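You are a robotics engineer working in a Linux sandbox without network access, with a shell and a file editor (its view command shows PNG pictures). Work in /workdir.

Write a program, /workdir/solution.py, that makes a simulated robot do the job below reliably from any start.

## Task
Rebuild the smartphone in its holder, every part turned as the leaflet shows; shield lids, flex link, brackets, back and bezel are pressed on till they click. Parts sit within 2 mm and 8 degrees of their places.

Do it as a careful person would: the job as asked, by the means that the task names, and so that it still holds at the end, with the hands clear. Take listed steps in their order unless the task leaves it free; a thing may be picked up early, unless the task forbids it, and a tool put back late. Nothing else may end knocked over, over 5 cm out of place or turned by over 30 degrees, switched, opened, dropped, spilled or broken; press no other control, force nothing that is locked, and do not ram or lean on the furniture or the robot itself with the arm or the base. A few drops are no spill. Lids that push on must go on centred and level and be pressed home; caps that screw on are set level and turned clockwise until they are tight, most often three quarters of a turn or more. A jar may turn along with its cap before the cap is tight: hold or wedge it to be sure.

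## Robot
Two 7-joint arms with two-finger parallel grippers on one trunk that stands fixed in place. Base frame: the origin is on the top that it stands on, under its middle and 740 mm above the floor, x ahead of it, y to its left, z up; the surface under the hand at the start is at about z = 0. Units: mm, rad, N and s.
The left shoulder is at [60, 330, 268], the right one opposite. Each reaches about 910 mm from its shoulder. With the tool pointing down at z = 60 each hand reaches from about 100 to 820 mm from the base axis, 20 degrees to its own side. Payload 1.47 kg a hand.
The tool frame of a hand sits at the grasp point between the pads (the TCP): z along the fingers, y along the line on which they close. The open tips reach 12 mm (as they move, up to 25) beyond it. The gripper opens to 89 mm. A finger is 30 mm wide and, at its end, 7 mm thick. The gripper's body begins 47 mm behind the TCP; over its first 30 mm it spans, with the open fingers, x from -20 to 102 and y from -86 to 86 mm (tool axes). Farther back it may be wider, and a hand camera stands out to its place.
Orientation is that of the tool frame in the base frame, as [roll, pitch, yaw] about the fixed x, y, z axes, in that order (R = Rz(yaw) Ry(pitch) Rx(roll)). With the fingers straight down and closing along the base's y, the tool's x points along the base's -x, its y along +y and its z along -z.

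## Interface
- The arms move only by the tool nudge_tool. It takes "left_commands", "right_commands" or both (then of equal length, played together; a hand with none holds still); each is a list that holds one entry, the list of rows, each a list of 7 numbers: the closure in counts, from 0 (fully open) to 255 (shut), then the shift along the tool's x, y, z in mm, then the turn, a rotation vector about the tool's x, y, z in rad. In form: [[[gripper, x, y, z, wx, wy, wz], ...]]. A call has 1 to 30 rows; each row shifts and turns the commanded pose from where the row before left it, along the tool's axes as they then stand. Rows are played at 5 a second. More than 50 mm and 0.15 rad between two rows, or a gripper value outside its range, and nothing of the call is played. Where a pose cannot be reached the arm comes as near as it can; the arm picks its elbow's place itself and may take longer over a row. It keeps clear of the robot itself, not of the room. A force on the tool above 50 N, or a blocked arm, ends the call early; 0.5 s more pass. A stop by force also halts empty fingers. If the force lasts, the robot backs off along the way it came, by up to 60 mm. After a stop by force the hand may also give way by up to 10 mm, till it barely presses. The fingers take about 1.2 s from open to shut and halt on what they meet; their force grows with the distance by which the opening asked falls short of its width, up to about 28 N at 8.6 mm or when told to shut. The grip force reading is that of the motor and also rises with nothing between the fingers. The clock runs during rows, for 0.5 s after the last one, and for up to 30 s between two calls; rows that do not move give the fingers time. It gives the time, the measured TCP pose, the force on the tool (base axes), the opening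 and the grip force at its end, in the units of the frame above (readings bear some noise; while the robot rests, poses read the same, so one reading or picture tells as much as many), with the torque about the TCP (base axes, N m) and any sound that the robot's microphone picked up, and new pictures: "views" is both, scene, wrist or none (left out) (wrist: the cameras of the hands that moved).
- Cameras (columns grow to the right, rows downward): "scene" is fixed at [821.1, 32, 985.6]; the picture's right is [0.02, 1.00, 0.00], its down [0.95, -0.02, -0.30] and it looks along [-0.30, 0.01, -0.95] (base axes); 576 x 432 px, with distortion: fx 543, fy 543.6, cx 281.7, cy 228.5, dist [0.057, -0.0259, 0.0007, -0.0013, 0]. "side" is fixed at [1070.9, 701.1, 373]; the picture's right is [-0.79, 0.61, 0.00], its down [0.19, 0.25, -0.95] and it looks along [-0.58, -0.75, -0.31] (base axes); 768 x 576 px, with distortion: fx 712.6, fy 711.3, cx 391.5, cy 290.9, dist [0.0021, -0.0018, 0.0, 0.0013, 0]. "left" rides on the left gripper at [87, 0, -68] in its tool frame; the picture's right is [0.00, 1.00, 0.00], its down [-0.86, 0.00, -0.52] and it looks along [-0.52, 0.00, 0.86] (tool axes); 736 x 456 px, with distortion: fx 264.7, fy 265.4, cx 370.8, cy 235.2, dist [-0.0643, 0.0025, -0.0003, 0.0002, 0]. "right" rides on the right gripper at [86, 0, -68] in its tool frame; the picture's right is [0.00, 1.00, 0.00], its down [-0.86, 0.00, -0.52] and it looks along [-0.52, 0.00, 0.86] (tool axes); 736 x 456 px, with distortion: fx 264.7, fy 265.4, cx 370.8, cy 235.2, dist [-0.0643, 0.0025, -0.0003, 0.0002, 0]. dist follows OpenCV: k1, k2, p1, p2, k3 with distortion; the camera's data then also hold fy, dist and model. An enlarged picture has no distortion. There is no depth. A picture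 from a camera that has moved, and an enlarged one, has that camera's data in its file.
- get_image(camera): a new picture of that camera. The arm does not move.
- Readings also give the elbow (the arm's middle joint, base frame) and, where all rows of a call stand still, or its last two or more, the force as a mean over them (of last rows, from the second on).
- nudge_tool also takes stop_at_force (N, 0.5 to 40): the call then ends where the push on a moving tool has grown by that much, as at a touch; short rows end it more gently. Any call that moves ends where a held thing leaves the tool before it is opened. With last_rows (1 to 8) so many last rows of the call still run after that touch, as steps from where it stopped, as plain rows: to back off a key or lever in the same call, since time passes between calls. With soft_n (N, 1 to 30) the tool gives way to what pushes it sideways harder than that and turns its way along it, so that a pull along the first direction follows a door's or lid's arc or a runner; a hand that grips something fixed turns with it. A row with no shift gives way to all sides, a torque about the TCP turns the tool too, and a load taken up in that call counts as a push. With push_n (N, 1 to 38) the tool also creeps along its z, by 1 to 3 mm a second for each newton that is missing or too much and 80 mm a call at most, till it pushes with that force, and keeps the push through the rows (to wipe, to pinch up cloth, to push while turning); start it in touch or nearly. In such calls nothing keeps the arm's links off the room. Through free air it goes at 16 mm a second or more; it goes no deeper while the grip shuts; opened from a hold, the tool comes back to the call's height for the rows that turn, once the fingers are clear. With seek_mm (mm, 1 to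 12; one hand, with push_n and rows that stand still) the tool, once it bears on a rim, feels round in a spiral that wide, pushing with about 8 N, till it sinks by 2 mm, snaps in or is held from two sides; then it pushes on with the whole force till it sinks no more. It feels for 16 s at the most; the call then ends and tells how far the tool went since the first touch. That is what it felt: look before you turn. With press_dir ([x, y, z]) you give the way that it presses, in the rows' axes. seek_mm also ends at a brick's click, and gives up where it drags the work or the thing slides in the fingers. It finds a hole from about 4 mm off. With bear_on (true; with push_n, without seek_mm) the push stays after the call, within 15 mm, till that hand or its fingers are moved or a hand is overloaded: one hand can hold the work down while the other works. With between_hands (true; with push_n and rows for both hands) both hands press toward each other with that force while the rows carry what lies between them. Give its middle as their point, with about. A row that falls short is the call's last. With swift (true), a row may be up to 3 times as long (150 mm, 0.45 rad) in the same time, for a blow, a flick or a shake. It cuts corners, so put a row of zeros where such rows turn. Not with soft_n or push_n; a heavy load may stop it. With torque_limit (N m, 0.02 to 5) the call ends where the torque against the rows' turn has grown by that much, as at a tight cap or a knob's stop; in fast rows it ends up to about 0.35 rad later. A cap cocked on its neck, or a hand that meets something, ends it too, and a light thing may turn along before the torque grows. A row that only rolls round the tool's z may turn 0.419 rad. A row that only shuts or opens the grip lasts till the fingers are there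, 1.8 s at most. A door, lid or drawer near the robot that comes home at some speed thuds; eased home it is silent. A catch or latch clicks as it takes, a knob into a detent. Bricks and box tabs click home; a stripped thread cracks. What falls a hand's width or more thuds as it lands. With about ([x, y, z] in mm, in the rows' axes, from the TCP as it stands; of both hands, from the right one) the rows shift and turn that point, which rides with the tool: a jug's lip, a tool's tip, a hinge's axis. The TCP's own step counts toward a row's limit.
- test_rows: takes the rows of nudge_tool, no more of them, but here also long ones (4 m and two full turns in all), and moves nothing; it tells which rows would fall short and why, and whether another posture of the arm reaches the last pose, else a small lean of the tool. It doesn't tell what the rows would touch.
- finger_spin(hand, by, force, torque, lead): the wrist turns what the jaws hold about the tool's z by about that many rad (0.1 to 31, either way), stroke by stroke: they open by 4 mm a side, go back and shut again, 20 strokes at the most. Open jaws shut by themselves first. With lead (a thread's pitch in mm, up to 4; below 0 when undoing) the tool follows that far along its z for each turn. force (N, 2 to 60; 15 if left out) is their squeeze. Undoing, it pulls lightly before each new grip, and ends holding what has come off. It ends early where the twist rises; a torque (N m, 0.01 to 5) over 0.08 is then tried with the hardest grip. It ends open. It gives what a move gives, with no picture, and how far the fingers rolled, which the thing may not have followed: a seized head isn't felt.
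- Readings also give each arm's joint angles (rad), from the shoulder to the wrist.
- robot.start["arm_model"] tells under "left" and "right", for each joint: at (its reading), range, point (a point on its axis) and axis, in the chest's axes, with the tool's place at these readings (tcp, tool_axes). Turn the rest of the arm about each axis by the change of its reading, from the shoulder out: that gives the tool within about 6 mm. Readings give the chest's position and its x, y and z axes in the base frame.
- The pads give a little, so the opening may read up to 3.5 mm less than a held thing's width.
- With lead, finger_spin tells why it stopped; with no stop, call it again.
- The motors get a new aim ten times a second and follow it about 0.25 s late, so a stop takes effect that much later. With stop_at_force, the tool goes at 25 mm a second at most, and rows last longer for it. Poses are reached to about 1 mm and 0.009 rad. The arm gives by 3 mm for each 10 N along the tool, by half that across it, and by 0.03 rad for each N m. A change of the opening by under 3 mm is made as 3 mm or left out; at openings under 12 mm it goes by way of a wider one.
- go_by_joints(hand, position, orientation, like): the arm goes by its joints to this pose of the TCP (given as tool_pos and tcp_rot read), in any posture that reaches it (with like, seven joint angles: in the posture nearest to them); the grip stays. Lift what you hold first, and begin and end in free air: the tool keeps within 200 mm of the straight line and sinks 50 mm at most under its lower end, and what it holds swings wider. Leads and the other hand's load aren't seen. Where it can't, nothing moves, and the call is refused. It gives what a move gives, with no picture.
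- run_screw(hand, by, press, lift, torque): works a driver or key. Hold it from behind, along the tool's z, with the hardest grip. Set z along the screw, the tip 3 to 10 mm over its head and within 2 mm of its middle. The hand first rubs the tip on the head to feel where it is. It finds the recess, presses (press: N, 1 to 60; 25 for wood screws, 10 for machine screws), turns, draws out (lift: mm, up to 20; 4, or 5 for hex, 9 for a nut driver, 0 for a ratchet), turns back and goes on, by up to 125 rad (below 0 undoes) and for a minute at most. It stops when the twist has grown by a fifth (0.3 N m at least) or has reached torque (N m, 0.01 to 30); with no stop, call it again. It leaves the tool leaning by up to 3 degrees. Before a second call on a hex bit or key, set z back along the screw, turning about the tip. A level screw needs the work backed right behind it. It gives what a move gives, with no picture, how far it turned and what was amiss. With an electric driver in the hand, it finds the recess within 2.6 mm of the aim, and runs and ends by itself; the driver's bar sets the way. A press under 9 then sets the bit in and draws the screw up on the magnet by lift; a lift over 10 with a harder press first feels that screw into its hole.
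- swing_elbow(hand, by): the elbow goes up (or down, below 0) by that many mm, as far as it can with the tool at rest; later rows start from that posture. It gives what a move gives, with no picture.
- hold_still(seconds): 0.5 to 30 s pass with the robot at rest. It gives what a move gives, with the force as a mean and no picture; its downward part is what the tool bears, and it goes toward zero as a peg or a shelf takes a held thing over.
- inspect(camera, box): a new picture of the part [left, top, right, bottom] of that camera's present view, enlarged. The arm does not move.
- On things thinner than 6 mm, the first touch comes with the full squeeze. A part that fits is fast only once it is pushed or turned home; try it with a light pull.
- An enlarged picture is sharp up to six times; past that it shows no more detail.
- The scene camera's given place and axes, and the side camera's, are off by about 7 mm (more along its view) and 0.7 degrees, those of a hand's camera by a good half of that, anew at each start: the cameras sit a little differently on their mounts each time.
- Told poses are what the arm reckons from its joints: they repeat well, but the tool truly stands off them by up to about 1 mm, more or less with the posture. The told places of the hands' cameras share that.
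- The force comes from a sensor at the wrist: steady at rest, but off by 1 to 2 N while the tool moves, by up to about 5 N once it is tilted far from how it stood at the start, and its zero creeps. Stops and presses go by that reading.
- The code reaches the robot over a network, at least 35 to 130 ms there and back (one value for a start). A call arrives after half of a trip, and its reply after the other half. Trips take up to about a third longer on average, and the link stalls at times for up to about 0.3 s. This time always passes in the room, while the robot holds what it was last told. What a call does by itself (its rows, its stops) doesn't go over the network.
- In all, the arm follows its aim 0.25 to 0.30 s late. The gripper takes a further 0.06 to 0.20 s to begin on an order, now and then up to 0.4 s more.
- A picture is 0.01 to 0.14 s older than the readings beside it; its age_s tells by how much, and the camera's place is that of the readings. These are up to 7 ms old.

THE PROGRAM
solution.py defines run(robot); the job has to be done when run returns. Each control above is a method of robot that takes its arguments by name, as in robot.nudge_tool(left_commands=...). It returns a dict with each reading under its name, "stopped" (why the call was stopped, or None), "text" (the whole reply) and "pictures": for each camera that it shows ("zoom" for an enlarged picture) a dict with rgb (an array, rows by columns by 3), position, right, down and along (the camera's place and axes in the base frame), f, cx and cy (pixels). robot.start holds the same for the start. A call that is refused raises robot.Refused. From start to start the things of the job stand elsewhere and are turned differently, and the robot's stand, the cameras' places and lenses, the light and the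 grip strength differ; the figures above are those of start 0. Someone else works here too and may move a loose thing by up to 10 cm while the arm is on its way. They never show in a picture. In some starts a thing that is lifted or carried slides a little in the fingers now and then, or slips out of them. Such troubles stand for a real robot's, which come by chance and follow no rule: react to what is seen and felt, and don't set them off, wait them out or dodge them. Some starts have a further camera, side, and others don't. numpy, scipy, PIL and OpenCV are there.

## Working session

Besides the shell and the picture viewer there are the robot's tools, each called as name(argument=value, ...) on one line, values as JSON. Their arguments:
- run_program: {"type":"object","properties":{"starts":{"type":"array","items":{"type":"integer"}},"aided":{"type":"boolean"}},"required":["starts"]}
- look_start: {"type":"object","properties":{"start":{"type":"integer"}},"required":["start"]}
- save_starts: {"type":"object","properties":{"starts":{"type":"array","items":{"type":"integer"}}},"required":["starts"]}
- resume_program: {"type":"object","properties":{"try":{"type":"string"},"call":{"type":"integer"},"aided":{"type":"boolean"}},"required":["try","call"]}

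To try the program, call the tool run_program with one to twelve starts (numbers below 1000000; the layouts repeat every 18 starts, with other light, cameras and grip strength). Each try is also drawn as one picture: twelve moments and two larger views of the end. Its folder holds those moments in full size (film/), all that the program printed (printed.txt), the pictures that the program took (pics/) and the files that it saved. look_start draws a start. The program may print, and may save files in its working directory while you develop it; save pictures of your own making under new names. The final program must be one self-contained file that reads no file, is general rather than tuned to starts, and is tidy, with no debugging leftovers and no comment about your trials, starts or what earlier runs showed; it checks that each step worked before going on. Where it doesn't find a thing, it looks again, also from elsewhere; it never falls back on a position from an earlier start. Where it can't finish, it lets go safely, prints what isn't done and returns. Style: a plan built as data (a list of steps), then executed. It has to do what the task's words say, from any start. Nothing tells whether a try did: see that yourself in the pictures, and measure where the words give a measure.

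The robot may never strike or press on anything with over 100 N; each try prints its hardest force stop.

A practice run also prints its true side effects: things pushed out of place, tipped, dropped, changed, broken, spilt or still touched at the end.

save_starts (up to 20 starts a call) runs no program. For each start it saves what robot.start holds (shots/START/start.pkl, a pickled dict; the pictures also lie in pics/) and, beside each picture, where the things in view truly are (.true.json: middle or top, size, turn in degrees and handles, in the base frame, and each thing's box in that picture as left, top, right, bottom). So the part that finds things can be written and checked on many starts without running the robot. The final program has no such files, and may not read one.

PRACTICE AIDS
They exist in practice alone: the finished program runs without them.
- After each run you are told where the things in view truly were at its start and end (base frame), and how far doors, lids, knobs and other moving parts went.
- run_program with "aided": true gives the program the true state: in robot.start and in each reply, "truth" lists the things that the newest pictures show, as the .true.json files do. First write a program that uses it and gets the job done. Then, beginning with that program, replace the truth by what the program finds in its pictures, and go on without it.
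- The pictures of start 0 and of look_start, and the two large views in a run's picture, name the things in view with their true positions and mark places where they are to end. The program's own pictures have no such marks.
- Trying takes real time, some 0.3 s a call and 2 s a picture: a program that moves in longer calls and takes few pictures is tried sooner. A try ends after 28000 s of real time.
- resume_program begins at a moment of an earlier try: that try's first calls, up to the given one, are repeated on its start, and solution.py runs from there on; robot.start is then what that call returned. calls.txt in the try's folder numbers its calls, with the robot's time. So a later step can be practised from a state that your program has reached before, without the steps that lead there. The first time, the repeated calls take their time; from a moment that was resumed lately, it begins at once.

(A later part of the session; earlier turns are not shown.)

```bash
cd /workdir && cat src/a_geom.py src/b_model.py src/c_parts.py
```

```text
"""Rebuild the smartphone in its holder, step by step as the leaflet shows."""
import itertools
from dataclasses import dataclass
from functools import cached_property, partial

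import cv2
import numpy as np
from scipy.spatial.transform import Rotation


class Setback(Exception):
    """A step did not work and may be tried anew."""


# ---------------------------------------------------------------- geometry

X, Y, Z = np.eye(3)


def unit(v):
    return v / np.maximum(np.linalg.norm(v, axis=-1, keepdims=True), 1e-12)


def turn(rotvec):
    return cv2.Rodrigues(np.asarray(rotvec, float))[0]


def rotvec_of(R):
    return Rotation.from_matrix(R).as_rotvec()


def wrap(angle, period=2 * np.pi):
    return (angle + period / 2) % period - period / 2


def apart(a, b):
    """The distance between two places as seen from above."""
    return np.hypot(a[0] - b[0], a[1] - b[1])


class Pose:
    """A rigid placement: axes R and origin p."""

    def __init__(self, p=(0, 0, 0), R=np.eye(3)):
        self.p, self.R = np.array(p, float), np.array(R, float)

    def __matmul__(self, other):
        return Pose(self.p + self.R @ other.p, self.R @ other.R)

    def __call__(self, points):
        return np.asarray(points, float) @ self.R.T + self.p

    @property
    def inv(self):
        return Pose(-self.R.T @ self.p, self.R.T)

    @property
    def yaw(self):
        return np.arctan2(self.R[1, 0], self.R[0, 0])

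    @property
    def tilt(self):
        return np.arccos(np.clip(self.R[2, 2], -1, 1))

    def moved(self, shift, rotvec=(0, 0, 0)):
        """Shifted and turned about its own origin, both in the outer axes."""
        return Pose(self.p + shift, turn(rotvec) @ self.R)


def flat(x, y, z, yaw=0.0):
    return Pose((x, y, z), turn(yaw * Z))


@dataclass
class Block:
    """An oriented box that hides things or stands in the way."""
    pose: Pose
    half: np.ndarray

    def corners(self):
        return self.pose(np.array(list(itertools.product((-1, 1), repeat=3))) * self.half)

    def distance(self, points):
        return np.linalg.norm(np.maximum(np.abs(self.pose.inv(points)) - self.half, 0), axis=-1)

    def crossed(self, points, eye, margin=0.0):
        """Which of the lines from the points to the eye pass through the box."""
        local = self.pose.inv
        a = local(points)
        d = local(eye) - a
        d[np.abs(d) < 1e-9] = 1e-9
        t = np.stack([(s * (self.half + margin) - a) / d for s in (-1, 1)])
        enter, leave = t.min(0).max(1), t.max(0).min(1)
        return (enter < leave) & (leave > 0) & (enter < 1)

    def headroom(self, points, margin):
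        """How far the points can sink before one that is within margin of the box's outline meets its top."""
        local = flat(*self.pose.p, self.pose.yaw).inv
        half = np.abs(local.R @ self.pose.R) @ self.half
        q = local(points)
        return np.min(q[np.all(np.abs(q[:, :2]) < half[:2] + margin, axis=1), 2], initial=np.inf) - half[2]


def headroom(points, blocks, margin):
    middle = points.mean(0)
    radius = np.linalg.norm(points - middle, axis=1).max() + 2 * margin
    return min((b.headroom(points, margin) for b in blocks
                if np.hypot(*(b.pose.p - middle)[:2]) < radius + np.linalg.norm(b.half)), default=np.inf)


def block(pose, lo, hi):
    lo, hi = np.array(lo, float), np.array(hi, float)
    return Block(pose @ Pose((lo + hi) / 2), np.abs(hi - lo) / 2)


class View:
    """An undistorted picture from a hand's camera, with the boxes that stand before it."""

    def __init__(self, picture, tool, camera, zoom, blocks):
        self.tool, self.told_f, self.blocks = tool, picture["f"], blocks
        self.centre = np.array([picture["cx"], picture["cy"]])
        self.rgb = cv2.GaussianBlur(np.asarray(picture["rgb"], np.float32), (0, 0), 0.7)
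        self.size = np.array(self.rgb.shape[1::-1])
        self.correct(camera, zoom)

    @cached_property
    def field(self):
        return cv2.GaussianBlur(edge_field(np.sqrt(self.rgb + 10), 0.02), (0, 0), 2)

    def correct(self, camera, zoom):
        self.pose, self.f = self.tool @ camera, self.told_f * zoom

    def project(self, points):
        q = (points - self.pose.p) @ self.pose.R
        return self.centre + self.f * q[..., :2] / np.maximum(q[..., 2:], 1.0)

    def on_plane(self, pixels, z):
        q = (np.atleast_2d(pixels) - self.centre) / self.f
        d = np.column_stack([q, np.ones(len(q))]) @ self.pose.R.T
        return self.pose.p + d * (z - self.pose.p[2]) / np.minimum(d[:, 2:], -1e-3)

    def pixels_per_mm(self, point):
        return self.f / max((point - self.pose.p) @ self.pose.R[:, 2], 1.0)

    def inside(self, pixels, border=4):
        return np.all((pixels > border) & (pixels < self.size - 1 - border), axis=-1)

    def sees(self, points, blocks=(), margin=0.4):
        seen = self.inside(self.project(points))
        for b in (*self.blocks, *blocks):
            seen &= ~b.crossed(points, self.pose.p, margin)
        return seen

    def hidden(self, pixels):
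        """Which pixels show the boxes that stand before the camera."""
        mask = np.zeros(self.size[::-1], np.uint8)
        for b in self.blocks:
            outline = cv2.convexHull(np.clip(self.project(b.corners()), -9999, 9999).astype(np.int32))
            cv2.fillConvexPoly(mask, outline, 1)
        cells = np.clip(pixels, 0, self.size - 1).astype(int)
        return cv2.dilate(mask, np.ones((9, 9)))[cells[..., 1], cells[..., 0]] > 0

    def sample(self, pixels):
        shape = pixels.shape[:-1]
        grid = pixels.reshape(shape[0], -1, 2).astype(np.float32)
        out = cv2.remap(self.rgb, grid, None, cv2.INTER_LINEAR, borderMode=cv2.BORDER_REPLICATE)
        return out.reshape(*shape, 3)


# ---------------------------------------------------------------- shapes and their edges

@dataclass
class Box:
    """A solid piece of a thing; bevel is the radius of its edges, corner that of its outline."""
    x: float
    y: float
    w: float
    h: float
    z0: float
    z1: float
    colour: str = None
    bevel: float = 0.0
    corner: float = 0.0
    outline: bool = True


@dataclass
class Mark:
    """A flat patch on top of a thing: a rectangle, or a disc of diameter w where h is None."""
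    x: float
    y: float
    w: float
    h: float
    z: float
    colour: str = None
    sides: str = "+x-x+y-y"

    def holds(self, points, margin):
        d = np.abs(points[:, :2] - (self.x, self.y))
        if self.h is None:
            return np.hypot(*d.T) < self.w / 2 + margin
        return np.all(d < np.array([self.w, self.h]) / 2 + margin, axis=1)


def spread(length, step):
    count = max(2, int(round(length / step)))
    return ((np.arange(count) + 0.5) / count - 0.5) * length


class Shape:
    """The edges and colours by which a thing is recognised. Its origin is the middle of its underside."""

    def __init__(self, *pieces, step=None):
        self.boxes = [p for p in pieces if isinstance(p, Box)]
        self.marks = [p for p in pieces if isinstance(p, Mark)]
        lo = np.min([(b.x - b.w / 2, b.y - b.h / 2, b.z0) for b in self.boxes], axis=0)
        hi = np.max([(b.x + b.w / 2, b.y + b.h / 2, b.z1) for b in self.boxes], axis=0)
        self.size, self.middle = hi - lo, (hi + lo) / 2
        self.radius = np.hypot(*self.size[:2]) / 2
        step = step or float(np.clip(self.radius / 14, 0.7, 2.0))
        rows = []
        for index, piece in enumerate(pieces):
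            edges = self._box_edges if isinstance(piece, Box) else self._mark_edges
            rows += [np.hstack([*row, index]) for row in edges(piece, step)]
        rows = np.array(rows)
        self.point, self.along, self.face_a, self.face_b = (rows[:, i:i + 3] for i in (0, 3, 6, 9))
        self.bevel, self.is_mark, self.piece = rows[:, 12], rows[:, 13] > 0, rows[:, 14].astype(int)
        self.pieces = pieces
        self.opaque = [(pieces.index(box), own) for box, own in zip(self.boxes, self.blocks(Pose()))
                       if len(self.boxes) > 1 and (box.outline or box.colour)]
        rows = np.array([np.hstack([*row, index]) for index, piece in enumerate(pieces) if piece.colour
                         for row in self._surface(piece, 1.5 * step)]).reshape(-1, 7)
        for index, mark in enumerate(pieces):
            if isinstance(mark, Mark):
                rows = rows[~(mark.holds(rows, 0.4) & (rows[:, 5] > 0) & (rows[:, 6] < index))]
        self.dot, self.facing, self.owner = rows[:, :3], rows[:, 3:6], rows[:, 6].astype(int)

    @staticmethod
    def _surface(piece, step):
        if isinstance(piece, Mark):
            dots = np.array([(piece.x + x, piece.y + y, piece.z) for x in spread(piece.w - 0.8, step)
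                             for y in spread((piece.h or piece.w) - 0.8, step)])
            return [(dot, Z) for dot in dots[piece.holds(dots, -0.4)]]
        middle = np.array([piece.x, piece.y, (piece.z0 + piece.z1) / 2])
        size = np.array([piece.w, piece.h, piece.z1 - piece.z0])
        return [(middle + sign * size * out / 2 + a * np.roll(out, 1) + b * np.roll(out, 2), sign * out)
                for out in np.eye(3) for sign in (-1, 1)
                for a in spread(0.85 * size @ np.roll(out, 1), step) for b in spread(0.85 * size @ np.roll(out, 2), step)]

    @staticmethod
    def _box_edges(box, step):
        if not box.outline:
            return
        middle = np.array([box.x, box.y, (box.z0 + box.z1) / 2])
        half = np.array([box.w, box.h, box.z1 - box.z0]) / 2
        corner = max(box.corner, box.bevel)
        for k, (i, j) in enumerate(((1, 2), (0, 2), (0, 1))):
            radius, end = (corner, box.bevel) if k == 2 else (box.bevel, corner)
            length = 2 * (half[k] - end) - 0.6
            if length < 1.0:
                continue
            for si, sj in itertools.product((-1, 1), repeat=2):
                a, b, along = si * np.eye(3)[i], sj * np.eye(3)[j], np.eye(3)[k]
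                base = middle + a * (half[i] - radius) + b * (half[j] - radius)
                for t in spread(length, step):
                    yield base + t * along, along, a, b, radius, 0

    @staticmethod
    def _mark_edges(mark, step):
        middle = np.array([mark.x, mark.y, mark.z])
        if mark.h is None:
            for angle in spread(2 * np.pi, min(2 * step / mark.w, 1.0)):
                out = np.array([np.cos(angle), np.sin(angle), 0])
                yield middle + out * mark.w / 2, np.cross(Z, out), Z, out, 0, 1
            return
        for name, out, depth, length in (("+x", X, mark.w, mark.h), ("-x", -X, mark.w, mark.h),
                                         ("+y", Y, mark.h, mark.w), ("-y", -Y, mark.h, mark.w)):
            if name in mark.sides:
                for t in spread(length - min(1.0, length / 3), step):
                    yield middle + out * depth / 2 + t * np.cross(Z, out), np.cross(Z, out), Z, out, 0, 1

    def bounds(self, pose):
        return Block(pose @ Pose(self.middle), self.size / 2)

    def blocks(self, pose):
        return [block(pose, (b.x - b.w / 2, b.y - b.h / 2, b.z0), (b.x + b.w / 2, b.y + b.h / 2, b.z1))
                for b in self.boxes]

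    def contour(self, eye):
        """Index, place and outward direction of the edge points that show from an eye in the shape's axes."""
        sight = unit(eye - self.point)
        a, b = np.sum(sight * self.face_a, 1), np.sum(sight * self.face_b, 1)
        shown = np.where(self.is_mark, a > 0.2, a * b < 0)
        out = unit(np.cross(self.along, sight))
        out *= np.sign(np.sum(out * (self.face_b + self.face_a * ~self.is_mark[:, None]), 1))[:, None]
        points = self.point + out * self.bevel[:, None]
        index = np.flatnonzero(shown & self._clear(points + 0.3 * (sight + out), self.piece, eye))
        return index, points[index], out[index]

    def _clear(self, points, owners, eye):
        clear = np.ones(len(points), bool)
        for index, own in self.opaque:
            clear &= ~own.crossed(points, eye, -0.1) | (owners == index)
        return clear

    def colours(self, view, pose, blocks=()):
        """For each coloured piece that shows: the name of its colour, and the colours that the view has there."""
        eye = pose.inv(view.pose.p)
        shown = (np.sum(unit(eye - self.dot) * self.facing, 1) > 0.3) & self._clear(self.dot, self.owner, eye)
        shown &= view.sees(pose(self.dot), blocks)
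        return [(self.pieces[index].colour, view.sample(view.project(pose(self.dot[shown & (self.owner == index)]))))
                for index in np.unique(self.owner[shown])]


@dataclass
class Edges:
    """Edge points of a shape and where a view shows them."""
    view: View
    trust: np.ndarray
    points: np.ndarray
    normals: np.ndarray
    found: np.ndarray
    weight: np.ndarray

    def misses(self, pose):
        return np.sum((self.view.project(pose(self.points)) - self.found) * self.normals, 1)


def find_edges(view, shape, pose, reach, blocks=()):
    """Look across every visible edge of the shape, up to reach pixels away, for the step in colour."""
    index, points, out = shape.contour(pose.inv(view.pose.p))
    seen = view.sees(pose(points), blocks)
    index, points, out = index[seen], points[seen], out[seen]
    pixels = view.project(pose(points))
    if not len(index):
        return Edges(view, np.zeros(0), points, pixels, pixels, np.zeros(0))
    along = unit(view.project(pose(points + 0.1 * shape.along[index])) - pixels)
    normals = along[:, ::-1] * (1, -1)
    normals *= np.sign(np.sum((view.project(pose(points + out)) - pixels) * normals, 1))[:, None]
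    t = np.arange(-np.ceil(reach) - 1.5, np.ceil(reach) + 1.6, 0.5)
    line = pixels[:, None] + normals[:, None] * t[:, None]
    profile = sum(view.sample(line + k * along[:, None]) for k in (-2, -1, 0, 1, 2)) / 5
    slope = np.linalg.norm(profile[:, 3:] - profile[:, :-3], axis=2)
    t = (t[3:] + t[:-3]) / 2
    left, peak, right = slope[:, :-2], slope[:, 1:-1], slope[:, 2:]
    merit = np.where((peak >= left) & (peak >= right), np.sqrt(peak) * np.exp(-0.5 * (t[1:-1] / reach) ** 2), 0)
    row, k = np.arange(len(index)), merit.argmax(1)
    left, peak, right = left[row, k], peak[row, k], right[row, k]
    shift = t[1:-1][k] + 0.5 * np.clip(0.5 * (left - right) / np.minimum(left - 2 * peak + right, -1e-6), -1, 1)
    weight = np.clip((peak - 3) / 9, 0, 1) * (merit[row, k] > 0)
    trust = np.where(shape.is_mark[index], 1, 0.4)
    return Edges(view, trust, points, normals, pixels + normals * shift[:, None], weight)


def solve(misses, x, weight, prior, scale, rounds=2):
    """Robust least squares: misses(x) in pixels, with prior(x) in standard deviations."""
    for _ in range(rounds):
        def both(y):
            return np.concatenate([misses(y), prior(y)])
        r = both(x)
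        J = np.column_stack([(both(x + 1e-5 * e) - r) / 1e-5 for e in np.eye(len(x))])
        step, w = np.zeros(len(x)), np.ones(len(r))
        for _ in range(5):
            w[:len(weight)] = weight / (1 + ((r + J @ step)[:len(weight)] / scale) ** 2) / scale ** 2 / 4
            step = -np.linalg.solve(J.T @ (J * w[:, None]) + 1e-9 * np.eye(len(x)), J.T @ (w * r))
        x = x + step
    return x


def fit(views, shape, pose, slack=(3, 3, 3, 0.1, 0.1, 0.2), reaches=(6, 3, 2, 1.5), blocks=(), riders=()):
    """The pose at which the shape's edges match the views, and the share of them that do.

    slack tells how far (mm, rad, outer axes) the answer may stray from the given pose;
    riders are further shapes, each with its place on the first.
    """
    members = [(shape, Pose()), *riders]
    middle = Pose(shape.middle)

    def placed(x):
        return (pose @ middle).moved(x[:3], x[3:]) @ middle.inv

    def misses(x):
        whole = placed(x)
        return np.concatenate([e.misses(whole @ place) for e, place in edges])

    x = np.zeros(6)
    for reach in reaches:
        solids = [member.blocks(placed(x) @ place) for member, place in members]
        edges = [(find_edges(view, member, placed(x) @ place, reach,
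                             [*blocks, *(b for other in solids if other is not own for b in other)]), place)
                 for view in views for (member, place), own in zip(members, solids)]
        weight = np.concatenate([e.weight * e.trust for e, _ in edges])
        if len(weight) < 8:
            return pose, 0.0
        x = solve(misses, x, weight, lambda y: y / slack, reach / 3, rounds=1)
    hits = [e.weight * (np.abs(e.misses(placed(x) @ place)) < 0.8 + 0.12 * e.view.pixels_per_mm(pose.p))
            for e, place in edges]
    return placed(x), float(np.concatenate(hits).mean())


NEUTRAL = np.array([-0.06, 0.02])
HUES = {"black": (0, 0), "silver": (0, 0), "white": (0, 0), "gold": (0.17, -0.72), "copper": (0.43, -0.62),
        "red": (0.9, 0), "purple": (0.2, 0.42), "blue": (-0.28, 0.4), "teal": (-0.8, 0), "green": (-0.4, -0.16)}


def likeness(name, rgb):
    """How well (0 to 1) colours suit their name; glare may wash a colour out."""
    hue, light = np.array(HUES[name]), rgb.max(1)
    tint = np.log((rgb[:, ::2] + 8) / (rgb[:, 1:2] + 8)) - NEUTRAL
    strength = np.clip(tint @ hue / (hue @ hue + 1e-9), np.interp(light, (190, 245), (0.5, 0)), 1.8)
    suits = np.exp(-0.5 * np.sum((tint - strength[:, None] * hue) ** 2, 1) / (0.16 + 0.1 * strength * np.linalg.norm(hue)) ** 2)
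    if name == "black":
        return suits * np.interp(light, (120, 190), (1, 0))
    return suits * (1 if hue.any() else np.interp(light, (50, 100), (0, 1)))


def colour_score(views, shape, pose, blocks=()):
    """How well the views show the shape's colours in their places; small pieces count for more than their size."""
    pieces = [likeness(*piece) for view in views for piece in shape.colours(view, pose, blocks)]
    weights = np.sqrt([len(piece) for piece in pieces])
    return float(weights @ [piece.mean() for piece in pieces] / weights.sum()) if pieces else 0.0


# ---------------------------------------------------------------- the phone, as the leaflet shows it
# Places are in the frame's axes: x to the right, y to the top end, z up from the frame's face.

POCKET_DEPTH, PLAY, BOARD_TOP, GUIDE_HEIGHT = 2.2, 0.25, 3.2, 2.1
FRAME_HEIGHT, STAND_HEIGHT = 26.0, 9.0
SIGNS = (-1, 1)


@dataclass(eq=False)
class Part:
    """A part and how it goes in."""
    name: str
    shape: Shape
    seat: tuple
    turns: int = 2                  # ways round that look alike
    clicks: bool = False
    depth: float = 3.5              # how far the finger tips reach down its sides
    rim: float = POCKET_DEPTH       # height of the walls that guide it
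    sides: tuple = (0, 1, 2, 3)     # quarter turns of the hand in which it may be taken
    spots: tuple = ((0, 0),)        # where it is pressed
    body: Box = None                # what the fingers take
    top: float = None               # height at which it is pressed
    foot: tuple = None              # what goes between the walls

    def __post_init__(self):
        self.body = self.body or self.shape.boxes[0]
        self.foot = self.foot or (self.body.w, self.body.h)
        self.top = self.top or self.shape.size[2]

    def seats(self):
        return [flat(*self.seat, 2 * np.pi * k / self.turns) for k in range(self.turns)]

    @property
    def large(self):
        return self.shape.radius > 20

    def corners(self):
        return np.array([(i * self.foot[0] / 2, j * self.foot[1] / 2, 0) for i in SIGNS for j in SIGNS])

    def misfit(self, pose, goal):
        """The largest sideways error of a corner of its foot."""
        return np.abs(goal.inv(pose(self.corners())) - self.corners())[:, :2].max()


def guide(x, y, w, h, z, height=GUIDE_HEIGHT, colour=None):
    return Box(x, y, w, h, z, z + height, colour, outline=False)


def corner_guides(x, y, w, h, z, height=GUIDE_HEIGHT, colour=None):
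    return [piece for i in SIGNS for j in SIGNS for piece in (
        guide(x + i * (w / 2 + 1), y + j * (h / 2 - 0.6), 1.4, 4.4, z, height, colour),
        guide(x + i * (w / 2 - 0.6), y + j * (h / 2 + 1), 4.4, 1.4, z, height, colour))]


def socket(y):
    return [Mark(0, y, 10.05, 2.6, BOARD_TOP + 0.1, "gold"),
            *(guide(i * 6.5, y, 1.4, 7, BOARD_TOP, colour="black") for i in SIGNS)]


def module(name, x, y, w, h, height, colour, *marks):
    shape = Shape(Box(0, 0, w, h, 0, height, colour, bevel=0.85), *marks)
    return Part(name, shape, (x, y, -POCKET_DEPTH), turns=4 if w == h else 2)


def board(name, x, y, w, h, rim, colour, *pieces):
    shape = Shape(Box(0, 0, w + 2 * rim, h + 2 * rim, POCKET_DEPTH, BOARD_TOP, colour, bevel=0.3, corner=1.3),
                  Box(0, 0, w, h, 0, POCKET_DEPTH, outline=False), *pieces)
    return Part(name, shape, (x, y, -POCKET_DEPTH), turns=1, depth=2.8, sides=(1, 3), foot=(w, h))


def lid(name, x, w, h, colour):
    shape = Shape(Box(0, 0, w, h, 0, 3, colour, bevel=0.6),
                  *(Mark(i * (w / 2 - 3), j * (h / 2 - 3), 1.2, None, 3.05) for i in SIGNS for j in SIGNS))
    return Part(name, shape, (x, 39, BOARD_TOP - POCKET_DEPTH), clicks=True, depth=3.1)


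def bracket(name, y, h, colour):
    shape = Shape(Box(0, 0, 59.4, h, 4.4, 5.4, colour, bevel=0.2),
                  *(Box(i * 28.7, 0, 2, h, 0, 4.4, colour, bevel=0.2) for i in SIGNS))
    return Part(name, shape, (0, y, 0), clicks=True, sides=(1, 3), body=Box(0, 0, 59.4, h, 0, 5.4))


EARPIECE = module("earpiece", 20.5, 59, 12, 9, 5, "white", Mark(0, 0, 8.05, 5.05, 5.1, "black"))
FRONT_CAMERA = module("front camera", 8, 59, 8, 10, 6, "black", Mark(0, 0, 5.05, 6.05, 6.1, "copper"))
WIDE_CAMERA = module("wide camera", -4.5, 59, 12, 12, 5.5, "gold", Box(0, 0, 7, 7, 5.5, 6.8, outline=False),
                     Mark(0, 0, 9, None, 6.3, "black"), Mark(0, 0, 4.2, None, 6.8, "blue"))
MAIN_CAMERA = module("main camera", -20, 59, 14, 14, 5.5, "silver", Box(0, 0, 9, 9, 5.5, 6.8, outline=False),
                     Mark(0, 0, 11, None, 6.3, "black"), Mark(0, 0, 5.2, None, 6.8, "blue"))
CHARGING_BOARD = board("charging board", 0, -57, 20, 14, 1, "blue", *socket(4),
                       Box(0, -5.5, 8.9, 6.9, BOARD_TOP, 6, "silver", bevel=0.9))
JACK = module("headphone jack", 19, -57, 9, 16, 6, "blue", Mark(0, 0, 3.05, 12.05, 6.1, "gold"))
RINGER = module("ringer", -20, -57, 13, 16, 6, "black", Mark(0, 0, 9.05, 11.05, 6.1, "silver"))
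VIBRATOR = module("vibration unit", 23, -35, 10, 13, 5, "silver", Mark(0, 0, 10, 3.05, 5.1, "red", "+y-y"))
ANTENNA = module("antenna", 23, -14.5, 8, 20, 5, "purple", Mark(0, 0, 2.05, 16.05, 5.1, "gold"))
FINGERPRINT = module("fingerprint sensor", 23, 6, 11, 11, 5, "gold", Mark(0, 0, 8, None, 5.1, "black"))
MAIN_BOARD = board("main board", 0, 34, 50, 26, 2, "green", *socket(-10.5),
                   Mark(-13, 5, 14.05, 9.05, BOARD_TOP + 0.1, "black"),
                   Mark(14, 5, 9.05, 7.05, BOARD_TOP + 0.1, "black"),
                   *corner_guides(-13, 5, 20, 13, BOARD_TOP, colour="gold"),
                   *corner_guides(14, 5, 15, 11, BOARD_TOP, colour="gold"))
BATTERY = Part("battery", Shape(Box(0, 0, 42, 60, 0, 5, "black", bevel=0.8), Mark(0, 26.5, 42, 7, 5.1, "gold", "-y")),
               (-6, -15, -POCKET_DEPTH), turns=1)
FLEX = Part("flex link", Shape(*(Box(0, i * 38.25, 11, 7, 0, 3, "black", bevel=0.4) for i in SIGNS),
                               *(Mark(0, i * 38.25, 9.05, 5.05, 3.1, "silver") for i in SIGNS),
                               Box(0, 0, 9, 69.5, 2.5, 2.9, outline=False), Mark(0, 0, 9, 69.5, 2.9, "copper", "+x-x")),
            (0, -14.75, BOARD_TOP - POCKET_DEPTH), clicks=True, depth=3.3, sides=(1, 3),
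            spots=((0, 38.25), (0, -38.25)), foot=(11, 83.5))
SMALL_LID = lid("small shield lid", 14, 15, 11, "copper")
LARGE_LID = lid("large shield lid", -13, 20, 13, "silver")
BLACK_BRACKET = bracket("black bracket", -53, 14, "black")
SILVER_BRACKET = bracket("silver bracket", 23.5, 8.6, "silver")
BACK = Part("back", Shape(Box(0, 0, 64, 140, 0, 6.7, "teal", bevel=0.5, corner=2.5),
                          Mark(-20, 59, 11, None, 6.75, "black"), Mark(-4.5, 59, 8.9, None, 6.75, "black"),
                          Mark(23, 6, 9, None, 6.75), *corner_guides(-12.25, 59, 33, 17, 6.7, 1.4)),
            (0, 0, 0), turns=1, clicks=True, depth=5, top=6.7)
BEZEL = Part("bezel", Shape(Box(0, 0, 33, 17, 0, 2.6, "black", bevel=0.5, corner=3),
                            *(Mark(i * 7.75, 0, d, None, z, colour) for i in SIGNS
                              for d, z, colour in ((11.1, 2.6, "silver"), (7.8, 3.0, "black")))),
             (-12.25, 59, 6.7), clicks=True, depth=3.1, rim=1.4)

LEAFLET = [
    (EARPIECE, FRONT_CAMERA, WIDE_CAMERA, MAIN_CAMERA),
    (CHARGING_BOARD, JACK, RINGER),
    (ANTENNA, VIBRATOR, FINGERPRINT),
    (MAIN_BOARD,),
    (BATTERY,),
    (SMALL_LID, LARGE_LID, FLEX),
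    (BLACK_BRACKET, SILVER_BRACKET),
    (BACK,),
    (BEZEL,),
]
PARTS = [part for panel in LEAFLET for part in panel]

FRAME = Shape(
    Box(0, 0, 64, 140, -6, 0, outline=False),
    Box(0, 0, 110, 190, -26, -14, bevel=0.85, corner=6),
    *(Box(0, i * 76, 39, 12, -14, -1, outline=False) for i in SIGNS),
    Box(0, -91, 16, 18, -14, 2, outline=False),
    *(guide(i * 30, y, 1.4, 4, 0) for i in SIGNS for y in (48, -43)),
    *(guide(i * 12, j * 68, 3.2, 1.4, 0) for i in SIGNS for j in SIGNS),
    *(Mark(*p.seat[:2], p.foot[0] + 2 * PLAY, p.foot[1] + 2 * PLAY, 0) for p in PARTS if not p.clicks),
    step=1.5)
HOLDER = Shape(*FRAME.pieces, Mark(0, 0, 68, 144, 0), step=2)

SHEET = Shape(Box(0, 0, 420, 297, 0, 0.1, outline=False), Mark(0, 0, 420, 297, 0), step=8)
SHEET_LEAN = Pose(10 * Z, turn(np.pi / 2 * Z) @ turn(1.035 * X)) @ Pose((0, 148.5, 0))
```

```bash
cd /workdir && cat src/d_0kin.py src/d_arm.py
```

```text
# ---------------------------------------------------------------- an arm's joints
# Links are stood in for by balls (x, y, z, radius): the left upper arm from its shoulder, the hand from the TCP.

UPPER_ARM = np.array([(0, -45, z, 68) for z in range(0, 151, 25)] + [(0, 0, z, 55) for z in range(100, 301, 25)])
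HAND = np.array([*((x, y, z, radius) for x, z, radius in ((0, -55, 22), (78, -72, 26)) for y in (-30, 0, 30)),
                 (0, -20, -105, 40), (0, 20, -105, 40), (0, 0, -160, 48), (0, 0, -235, 60)])


class Chain:
    """The kinematics of one arm, from the robot's own description of it."""

    def __init__(self, start, side):
        model, chest = start["arm_model"][side], Pose(start["chest position"], np.transpose(start["chest axes"]))
        self.points, self.axes = chest(model["point"]), unit(np.array(model["axis"]) @ chest.R.T)
        self.at, self.limits = np.array(model["at"]), np.array(model["range"])
        self.rest = chest @ Pose(model["tcp"], Rotation.from_matrix(np.transpose(model["tool_axes"])).as_matrix())
        self.shoulder, self.sign = self.points[1], np.sign(self.points[1][1])

    def shifts(self, joints):
        """How each link has moved from where the description has it."""
        turns = [turn(axis * angle) for axis, angle in zip(self.axes, joints - self.at)]
        return [*itertools.accumulate((Pose(p - R @ p, R) for p, R in zip(self.points, turns)), Pose.__matmul__)]

    def tool(self, joints):
        return self.shifts(joints)[-1] @ self.rest

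    def room(self, joints, obstacle):
        """How far the upper arm and the hand stay from a block."""
        upper = Pose(self.shoulder, turn(self.axes[0] * joints[0]) @ turn(joints[1] * Y) * (1, self.sign, 1))
        return min(np.min(obstacle.distance(link(balls[:, :3])) - balls[:, 3])
                   for link, balls in ((upper, UPPER_ARM), (self.tool(joints), HAND)))

    def solve(self, tool, swivel):
        """The joint angles for a tool pose with the third joint at swivel, or None; at 0 the elbow is up."""
        dx, dy, _ = tool.p - self.shoulder
        bearing = np.arctan2(dy, dx)
        joints = np.array([-self.sign * bearing - 0.7 * swivel, 0.4, swivel, 1.8, 0, 0.9,
                           self.sign * wrap(heading(tool) - bearing - np.pi)])
        for _ in range(20):
            shifts = self.shifts(joints)
            now = shifts[-1] @ self.rest
            error = np.r_[tool.p - now.p, 300 * rotvec_of(tool.R @ now.R.T)]
            if np.abs(error).max() < 0.5:
                joints = wrap(joints)
                spare = np.minimum(joints - self.limits[:, 0], self.limits[:, 1] - joints)
                return joints if spare.min() > 0.1 else None
            axes = np.array([s.R @ axis for s, axis in zip(shifts, self.axes)])
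            levers = now.p - [s(point) for s, point in zip(shifts, self.points)]
            J = np.hstack([np.cross(axes, levers), 300 * axes]).T * (np.arange(7) != 2)
            step = np.linalg.solve(J.T @ J + 30 * np.eye(7), J.T @ error)
            joints = joints + step / max(1, np.abs(step).max() / 0.5)
        return None


# ---------------------------------------------------------------- an arm and its hand

DOWN = np.diag([-1.0, 1.0, -1.0])
FULL_WIDTH, WRIST_LENGTH, REACH = 88.8, 247.0, 705.0
ANGLE_STEP = np.radians(0.5)
SWIVELS = (0, -0.3, -0.6, 0.3, -0.9, 0.6, -1.2)
SAFE_HEIGHT, SAFE_ROOM = 52.0, 18.0


def tip_length(width):
    """How far the finger tips reach beyond the TCP; the fingers swing on 55 mm links."""
    return np.sqrt(55 ** 2 - (width / 2 - 8.94) ** 2) - 30.04


def upright(x, y, z, yaw, pitch=0.0):
    """A tool pose with the fingers down; at yaw 0 the camera is on the robot's side, and pitch lowers it."""
    return Pose((x, y, z), turn(yaw * Z) @ DOWN @ turn(-pitch * Y))


def heading(tool):
    return np.arctan2(-tool.R[0, 1], tool.R[1, 1])


def lowest(tool):
    """The height of the hand's lowest point."""
    return min(tool([(-16, 0, 25), (16, 0, 25)])[:, 2].min(), np.min(tool(HAND[:, :3])[:, 2] - HAND[:, 3]))


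def raised(tool):
    """The pose, lifted where needed to clear everything on the table."""
    return tool.moved(max(0, SAFE_HEIGHT - lowest(tool)) * Z)


def finger_blocks(tool, width):
    tip = tip_length(width)
    return [block(tool, (-x, s * (width / 2 + y0), tip - z0), (x, s * (width / 2 + y1), tip - z1))
            for s in SIGNS for x, y0, y1, z0, z1 in ((15, 0, 7, 0, 45), (8, 7, 13, 7.5, 45), (12, 0, 28, 40, 70))]


def finger_soles(width, spread_by=0.0):
    """Points on the lower faces of the fingers' plates, pads and ribs (tool axes), swept as they open by spread_by."""
    faces = [(16, 2.2, 7, 0), (13, 0, 2.2, 1.3), (8, 7, 13, 7.5), (16, 2.2, 7, 8), (16, 2.2, 7, 16)]
    return np.array([(x, s * (width / 2 + y), tip_length(width) - up)
                     for s in SIGNS for half, near, far, up in faces for x in np.linspace(-half, half, 21)
                     for y in np.linspace(near, far + spread_by / 2, 6 if up < 8 else 2)])


def nearest_on(line, pose):
    """The pose on a chain of rows that is nearest to the given one."""
    between = [a.moved(t * (b.p - a.p), t * rotvec_of(b.R @ a.R.T))
               for a, b in zip(line, line[1:]) for t in np.linspace(0, 1, 41)]
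    return min(between, key=lambda q: np.linalg.norm(q.p - pose.p) + 30 * np.linalg.norm(q.R - pose.R))


class Arm:
    """One arm: keeps the commanded pose, plans its moves, and takes pictures with the hand's camera."""

    def __init__(self, robot, side):
        self.robot, self.side, self.reply = robot, side, robot.start
        self.chain = Chain(robot.start, side)
        self.shoulder, self.sign = self.chain.shoulder, self.chain.sign
        self.aim, self.closure, self.heard = self.pose, 0, False
        self.lens = robot.start["pictures"][side]
        axes = Rotation.from_matrix(np.column_stack([self.lens[k] for k in ("right", "down", "along")]))
        self.camera = self.pose.inv @ Pose(self.lens["position"], axes.as_matrix())
        self.zoom, self.tip_error = 1.0, 0.0
        self.leaflet = None

    def read(self, name):
        return np.array(self.reply[f"{self.side}_{name}"], float)

    @property
    def pose(self):
        return Pose(self.read("tool_pos"), Rotation.from_euler("xyz", self.read("tcp_rot")).as_matrix())

    @property
    def width(self):
        return float(self.read("width"))

    @property
    def holding(self):
        return self.read("grip_force") > 6 and self.width > 2

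    @property
    def tip_height(self):
        return self.pose((0, 0, tip_length(self.width) + self.tip_error))[2]

    def outward(self, place):
        """The yaw at which the last joint is in the middle of its range, with the camera on the far side."""
        return np.arctan2(*(place - self.shoulder)[1::-1]) + np.pi

    def stretch(self, tool):
        """By how many mm a tool pose lies beyond the arm's reach."""
        return np.linalg.norm(tool((0, 0, -WRIST_LENGTH)) - self.shoulder) - REACH

    def crowding(self, joints):
        """A cost for coming near the leaflet."""
        return (max(0, SAFE_ROOM - self.chain.room(joints, self.leaflet)) / 10) ** 2 if self.leaflet else 0.0

    def postures(self, tool):
        """The joint angles that reach a tool pose on the arm's own side of the table, each after its cost."""
        stretch = self.stretch(tool)
        for swivel in SWIVELS if stretch < 0 and tool.p[1] * self.sign > -220 else ():
            joints = self.chain.solve(tool, swivel)
            if joints is not None:
                yield (self.crowding(joints) + 0.3 * abs(swivel) + max(0, abs(joints[6]) - 2.1) ** 2
                       + max(0, stretch + 60) / 100), joints

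    def strain(self, tool):
        """The cost of the best posture for a tool pose; it is infinite out of reach."""
        best = np.inf
        for cost, joints in self.postures(tool):
            best = min(best, cost)
            if not self.crowding(joints):
                break
        return best

    def route(self, start, end):
        """The cost and the stops of a way between two postures that neither sags nor brushes the leaflet."""
        floor = min(SAFE_HEIGHT, *(lowest(self.chain.tool(q)) for q in (start, end))) - 4
        back, middle = np.array([0, -0.12, 0, 0, 0, 0.12, 0]), (start + end) / 2
        shoulder_first = np.r_[end[0], start[1:]]
        found = []
        for vias in ([], [middle + back], [middle + 2 * back], [middle + 3.5 * back],
                     [start + 3 * back, end + 3 * back], [shoulder_first + back]):
            stops = [start, *vias, end]
            line = [a + t * (b - a) for a, b in zip(stops, stops[1:]) for t in np.arange(1, 11) / 10]
            sag = max(0, floor - min(lowest(self.chain.tool(q)) for q in line))
            found.append((max(map(self.crowding, line)) + sag + 0.2 * len(vias), stops[1:]))
            if found[-1][0] <= self.crowding(end) + 0.4:
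                break
        return min(found, key=lambda item: item[0])

    def jump(self, goal, low):
        """Go by the joints to the goal, in a posture that also suits the pose low that is to follow."""
        start, ways = self.read("joint angles"), []
        for cost, joints in sorted(self.postures(low), key=lambda item: item[0]):
            end = self.chain.solve(goal, joints[2])
            if end is not None and (len(ways) < 2 or cost < min(way[0] for way in ways)):
                detour, stops = self.route(start, end)
                ways.append((cost + detour, stops))
        for _, stops in sorted(ways, key=lambda way: way[0]):
            if _ > 1.5: log('   jump cost', round(_, 1), stops, goal.p)  # DEV
            try:
                for joints in stops:
                    tool = goal if joints is stops[-1] else self.chain.tool(joints)
                    self.note(self.robot.go_by_joints(
                        hand=self.side, position=tool.p.tolist(), like=joints.tolist(),
                        orientation=Rotation.from_matrix(tool.R).as_euler("xyz").tolist()))
                    self.aim = self.pose if self.reply["stopped"] else tool
                    if self.reply["stopped"]:
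                        return False
                if np.abs(self.read("joint angles") - joints).max() > 0.25: log('   posture off', self.read("joint angles"), joints)  # DEV
                return True
            except self.robot.Refused:
                log('   refused', sys.exc_info()[1], start, stops)  # DEV
                continue
        raise Setback(f"the {self.side} arm has no way there")

    def travel(self, goal, low=None):
        """Go up to a height that clears everything, across, and down to the goal."""
        start, end = raised(self.aim), raised(goal)
        if np.linalg.norm(end.p - start.p) < 45 and np.linalg.norm(end.R - start.R) < 0.3:
            arrived = self.go(start, end, goal, still=2)
        else:
            arrived = ((start.p[2] - self.aim.p[2] < 1 or self.go(start, still=0))
                       and self.jump(end, low or goal) and self.go(goal, still=2))
        if not arrived:
            raise Setback(f"the {self.side} arm was stopped: {self.reply['stopped']}")

    def note(self, reply):
        self.reply = reply
        self.heard |= "snap" in reply["text"]
        odd(reply)  # DEV

    def play(self, poses=(), still=1, **options):
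        """Go through the poses, one row each, and rest; tells whether all rows were played."""
        poses = [*poses] or [self.aim]
        poses += poses[-1:] * still
        for i in range(0, len(poses), 30):
            rows, line = [], [self.aim, *poses[i:i + 30]]
            for pose in poses[i:i + 30]:
                step, self.aim = self.aim.inv @ pose, pose
                rows.append([self.closure, *step.p.tolist(), *rotvec_of(step.R).tolist()])
            self.note(self.robot.nudge_tool(**{f"{self.side}_commands": [rows]}, **options))
            if self.reply["stopped"]:
                self.aim = self.pose if "now the measured" in self.reply["text"] else nearest_on(line, self.pose)
                return False
        return True

    def go(self, *goals, stride=30.0, still=1, **options):
        """Go in straight lines through the goals."""
        poses = []
        for start, goal in zip((self.aim, *goals), goals):
            shift, rotvec = goal.p - start.p, rotvec_of(goal.R @ start.R.T)
            count = np.ceil(max(np.linalg.norm(shift) / stride, np.linalg.norm(rotvec) / 0.14) - 1e-6)
            poses += [start.moved(t * shift, t * rotvec) for t in np.arange(1, count + 1) / max(count, 1)]
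        return self.play(poses, still, **options)

    def rise(self, by):
        return self.go(self.aim.moved(by * Z), still=2)

    def feel(self, by, force=2.5, stride=2.0):
        """Go down till something is met, and stay in touch with it; tells whether anything was."""
        if self.go(self.aim.moved(-by * Z), stride=stride, still=0, stop_at_force=force):
            return False
        self.rise(-1)
        return True

    def set_opening(self, width):
        """Takes effect with the next rows."""
        self.closure = int(np.clip(round(255 * (1 - width / FULL_WIDTH)), 0, 255))

    def grip(self, width):
        """Move the fingers to an opening and let them come to rest."""
        self.set_opening(width)
        self.play(still=0)
        self.play(still=2)

    def viewpoint(self, target, yaw, distance, slant, pitch=0.0):
        """A tool pose within reach whose camera sees the target, slant rad ahead of straight down."""
        tool = upright(0, 0, 0, yaw, pitch)
        sight = turn(yaw * Z) @ (np.sin(slant), 0, -np.cos(slant))
        tool = raised(tool.moved(target - distance * sight - (tool @ self.camera).p))
        while self.stretch(tool) > -15:
            tool = tool.moved(5 * unit((self.shoulder - tool.p) * (1, 1, 0)))
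        return tool

    def face(self, target, yaws, distance, slant, pitch=0.0):
        """Go to a viewpoint at the first of the yaws that comes easily."""
        tools = [self.viewpoint(target, yaw, distance, slant, pitch) for yaw in yaws]
        self.travel(tools[np.argmin([self.strain(tool) + 0.25 * rank for rank, tool in enumerate(tools)])])

    def look(self, points, margin=10.0):
        """An enlarged picture of the room around the points."""
        q = (self.pose @ self.camera).inv(np.atleast_2d(points))
        pixels = (self.lens["cx"], self.lens["cy"]) + self.lens["f"] * q[:, :2] / np.maximum(q[:, 2:], 10)
        size = np.array(self.lens["rgb"].shape[1::-1])
        need = np.ptp(pixels, axis=0) + 2 * margin * self.lens["f"] / max(q[:, 2].min(), 10)
        half = size / 2 * np.clip(np.max(need / size), 1 / 6, 1)
        middle = np.clip((pixels.min(0) + pixels.max(0)) / 2, half, size - half)
        box = [int(round(v)) for v in (*(middle - half), *(middle + half))]
        picture = self.robot.inspect(camera=self.side, box=box)["pictures"]["zoom"]
        return View(picture, self.pose, self.camera, self.zoom, finger_blocks(self.pose, self.width))

    def look_at(self, shape, pose, margin=12.0):
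        return self.look(shape.bounds(pose).corners(), margin)
```

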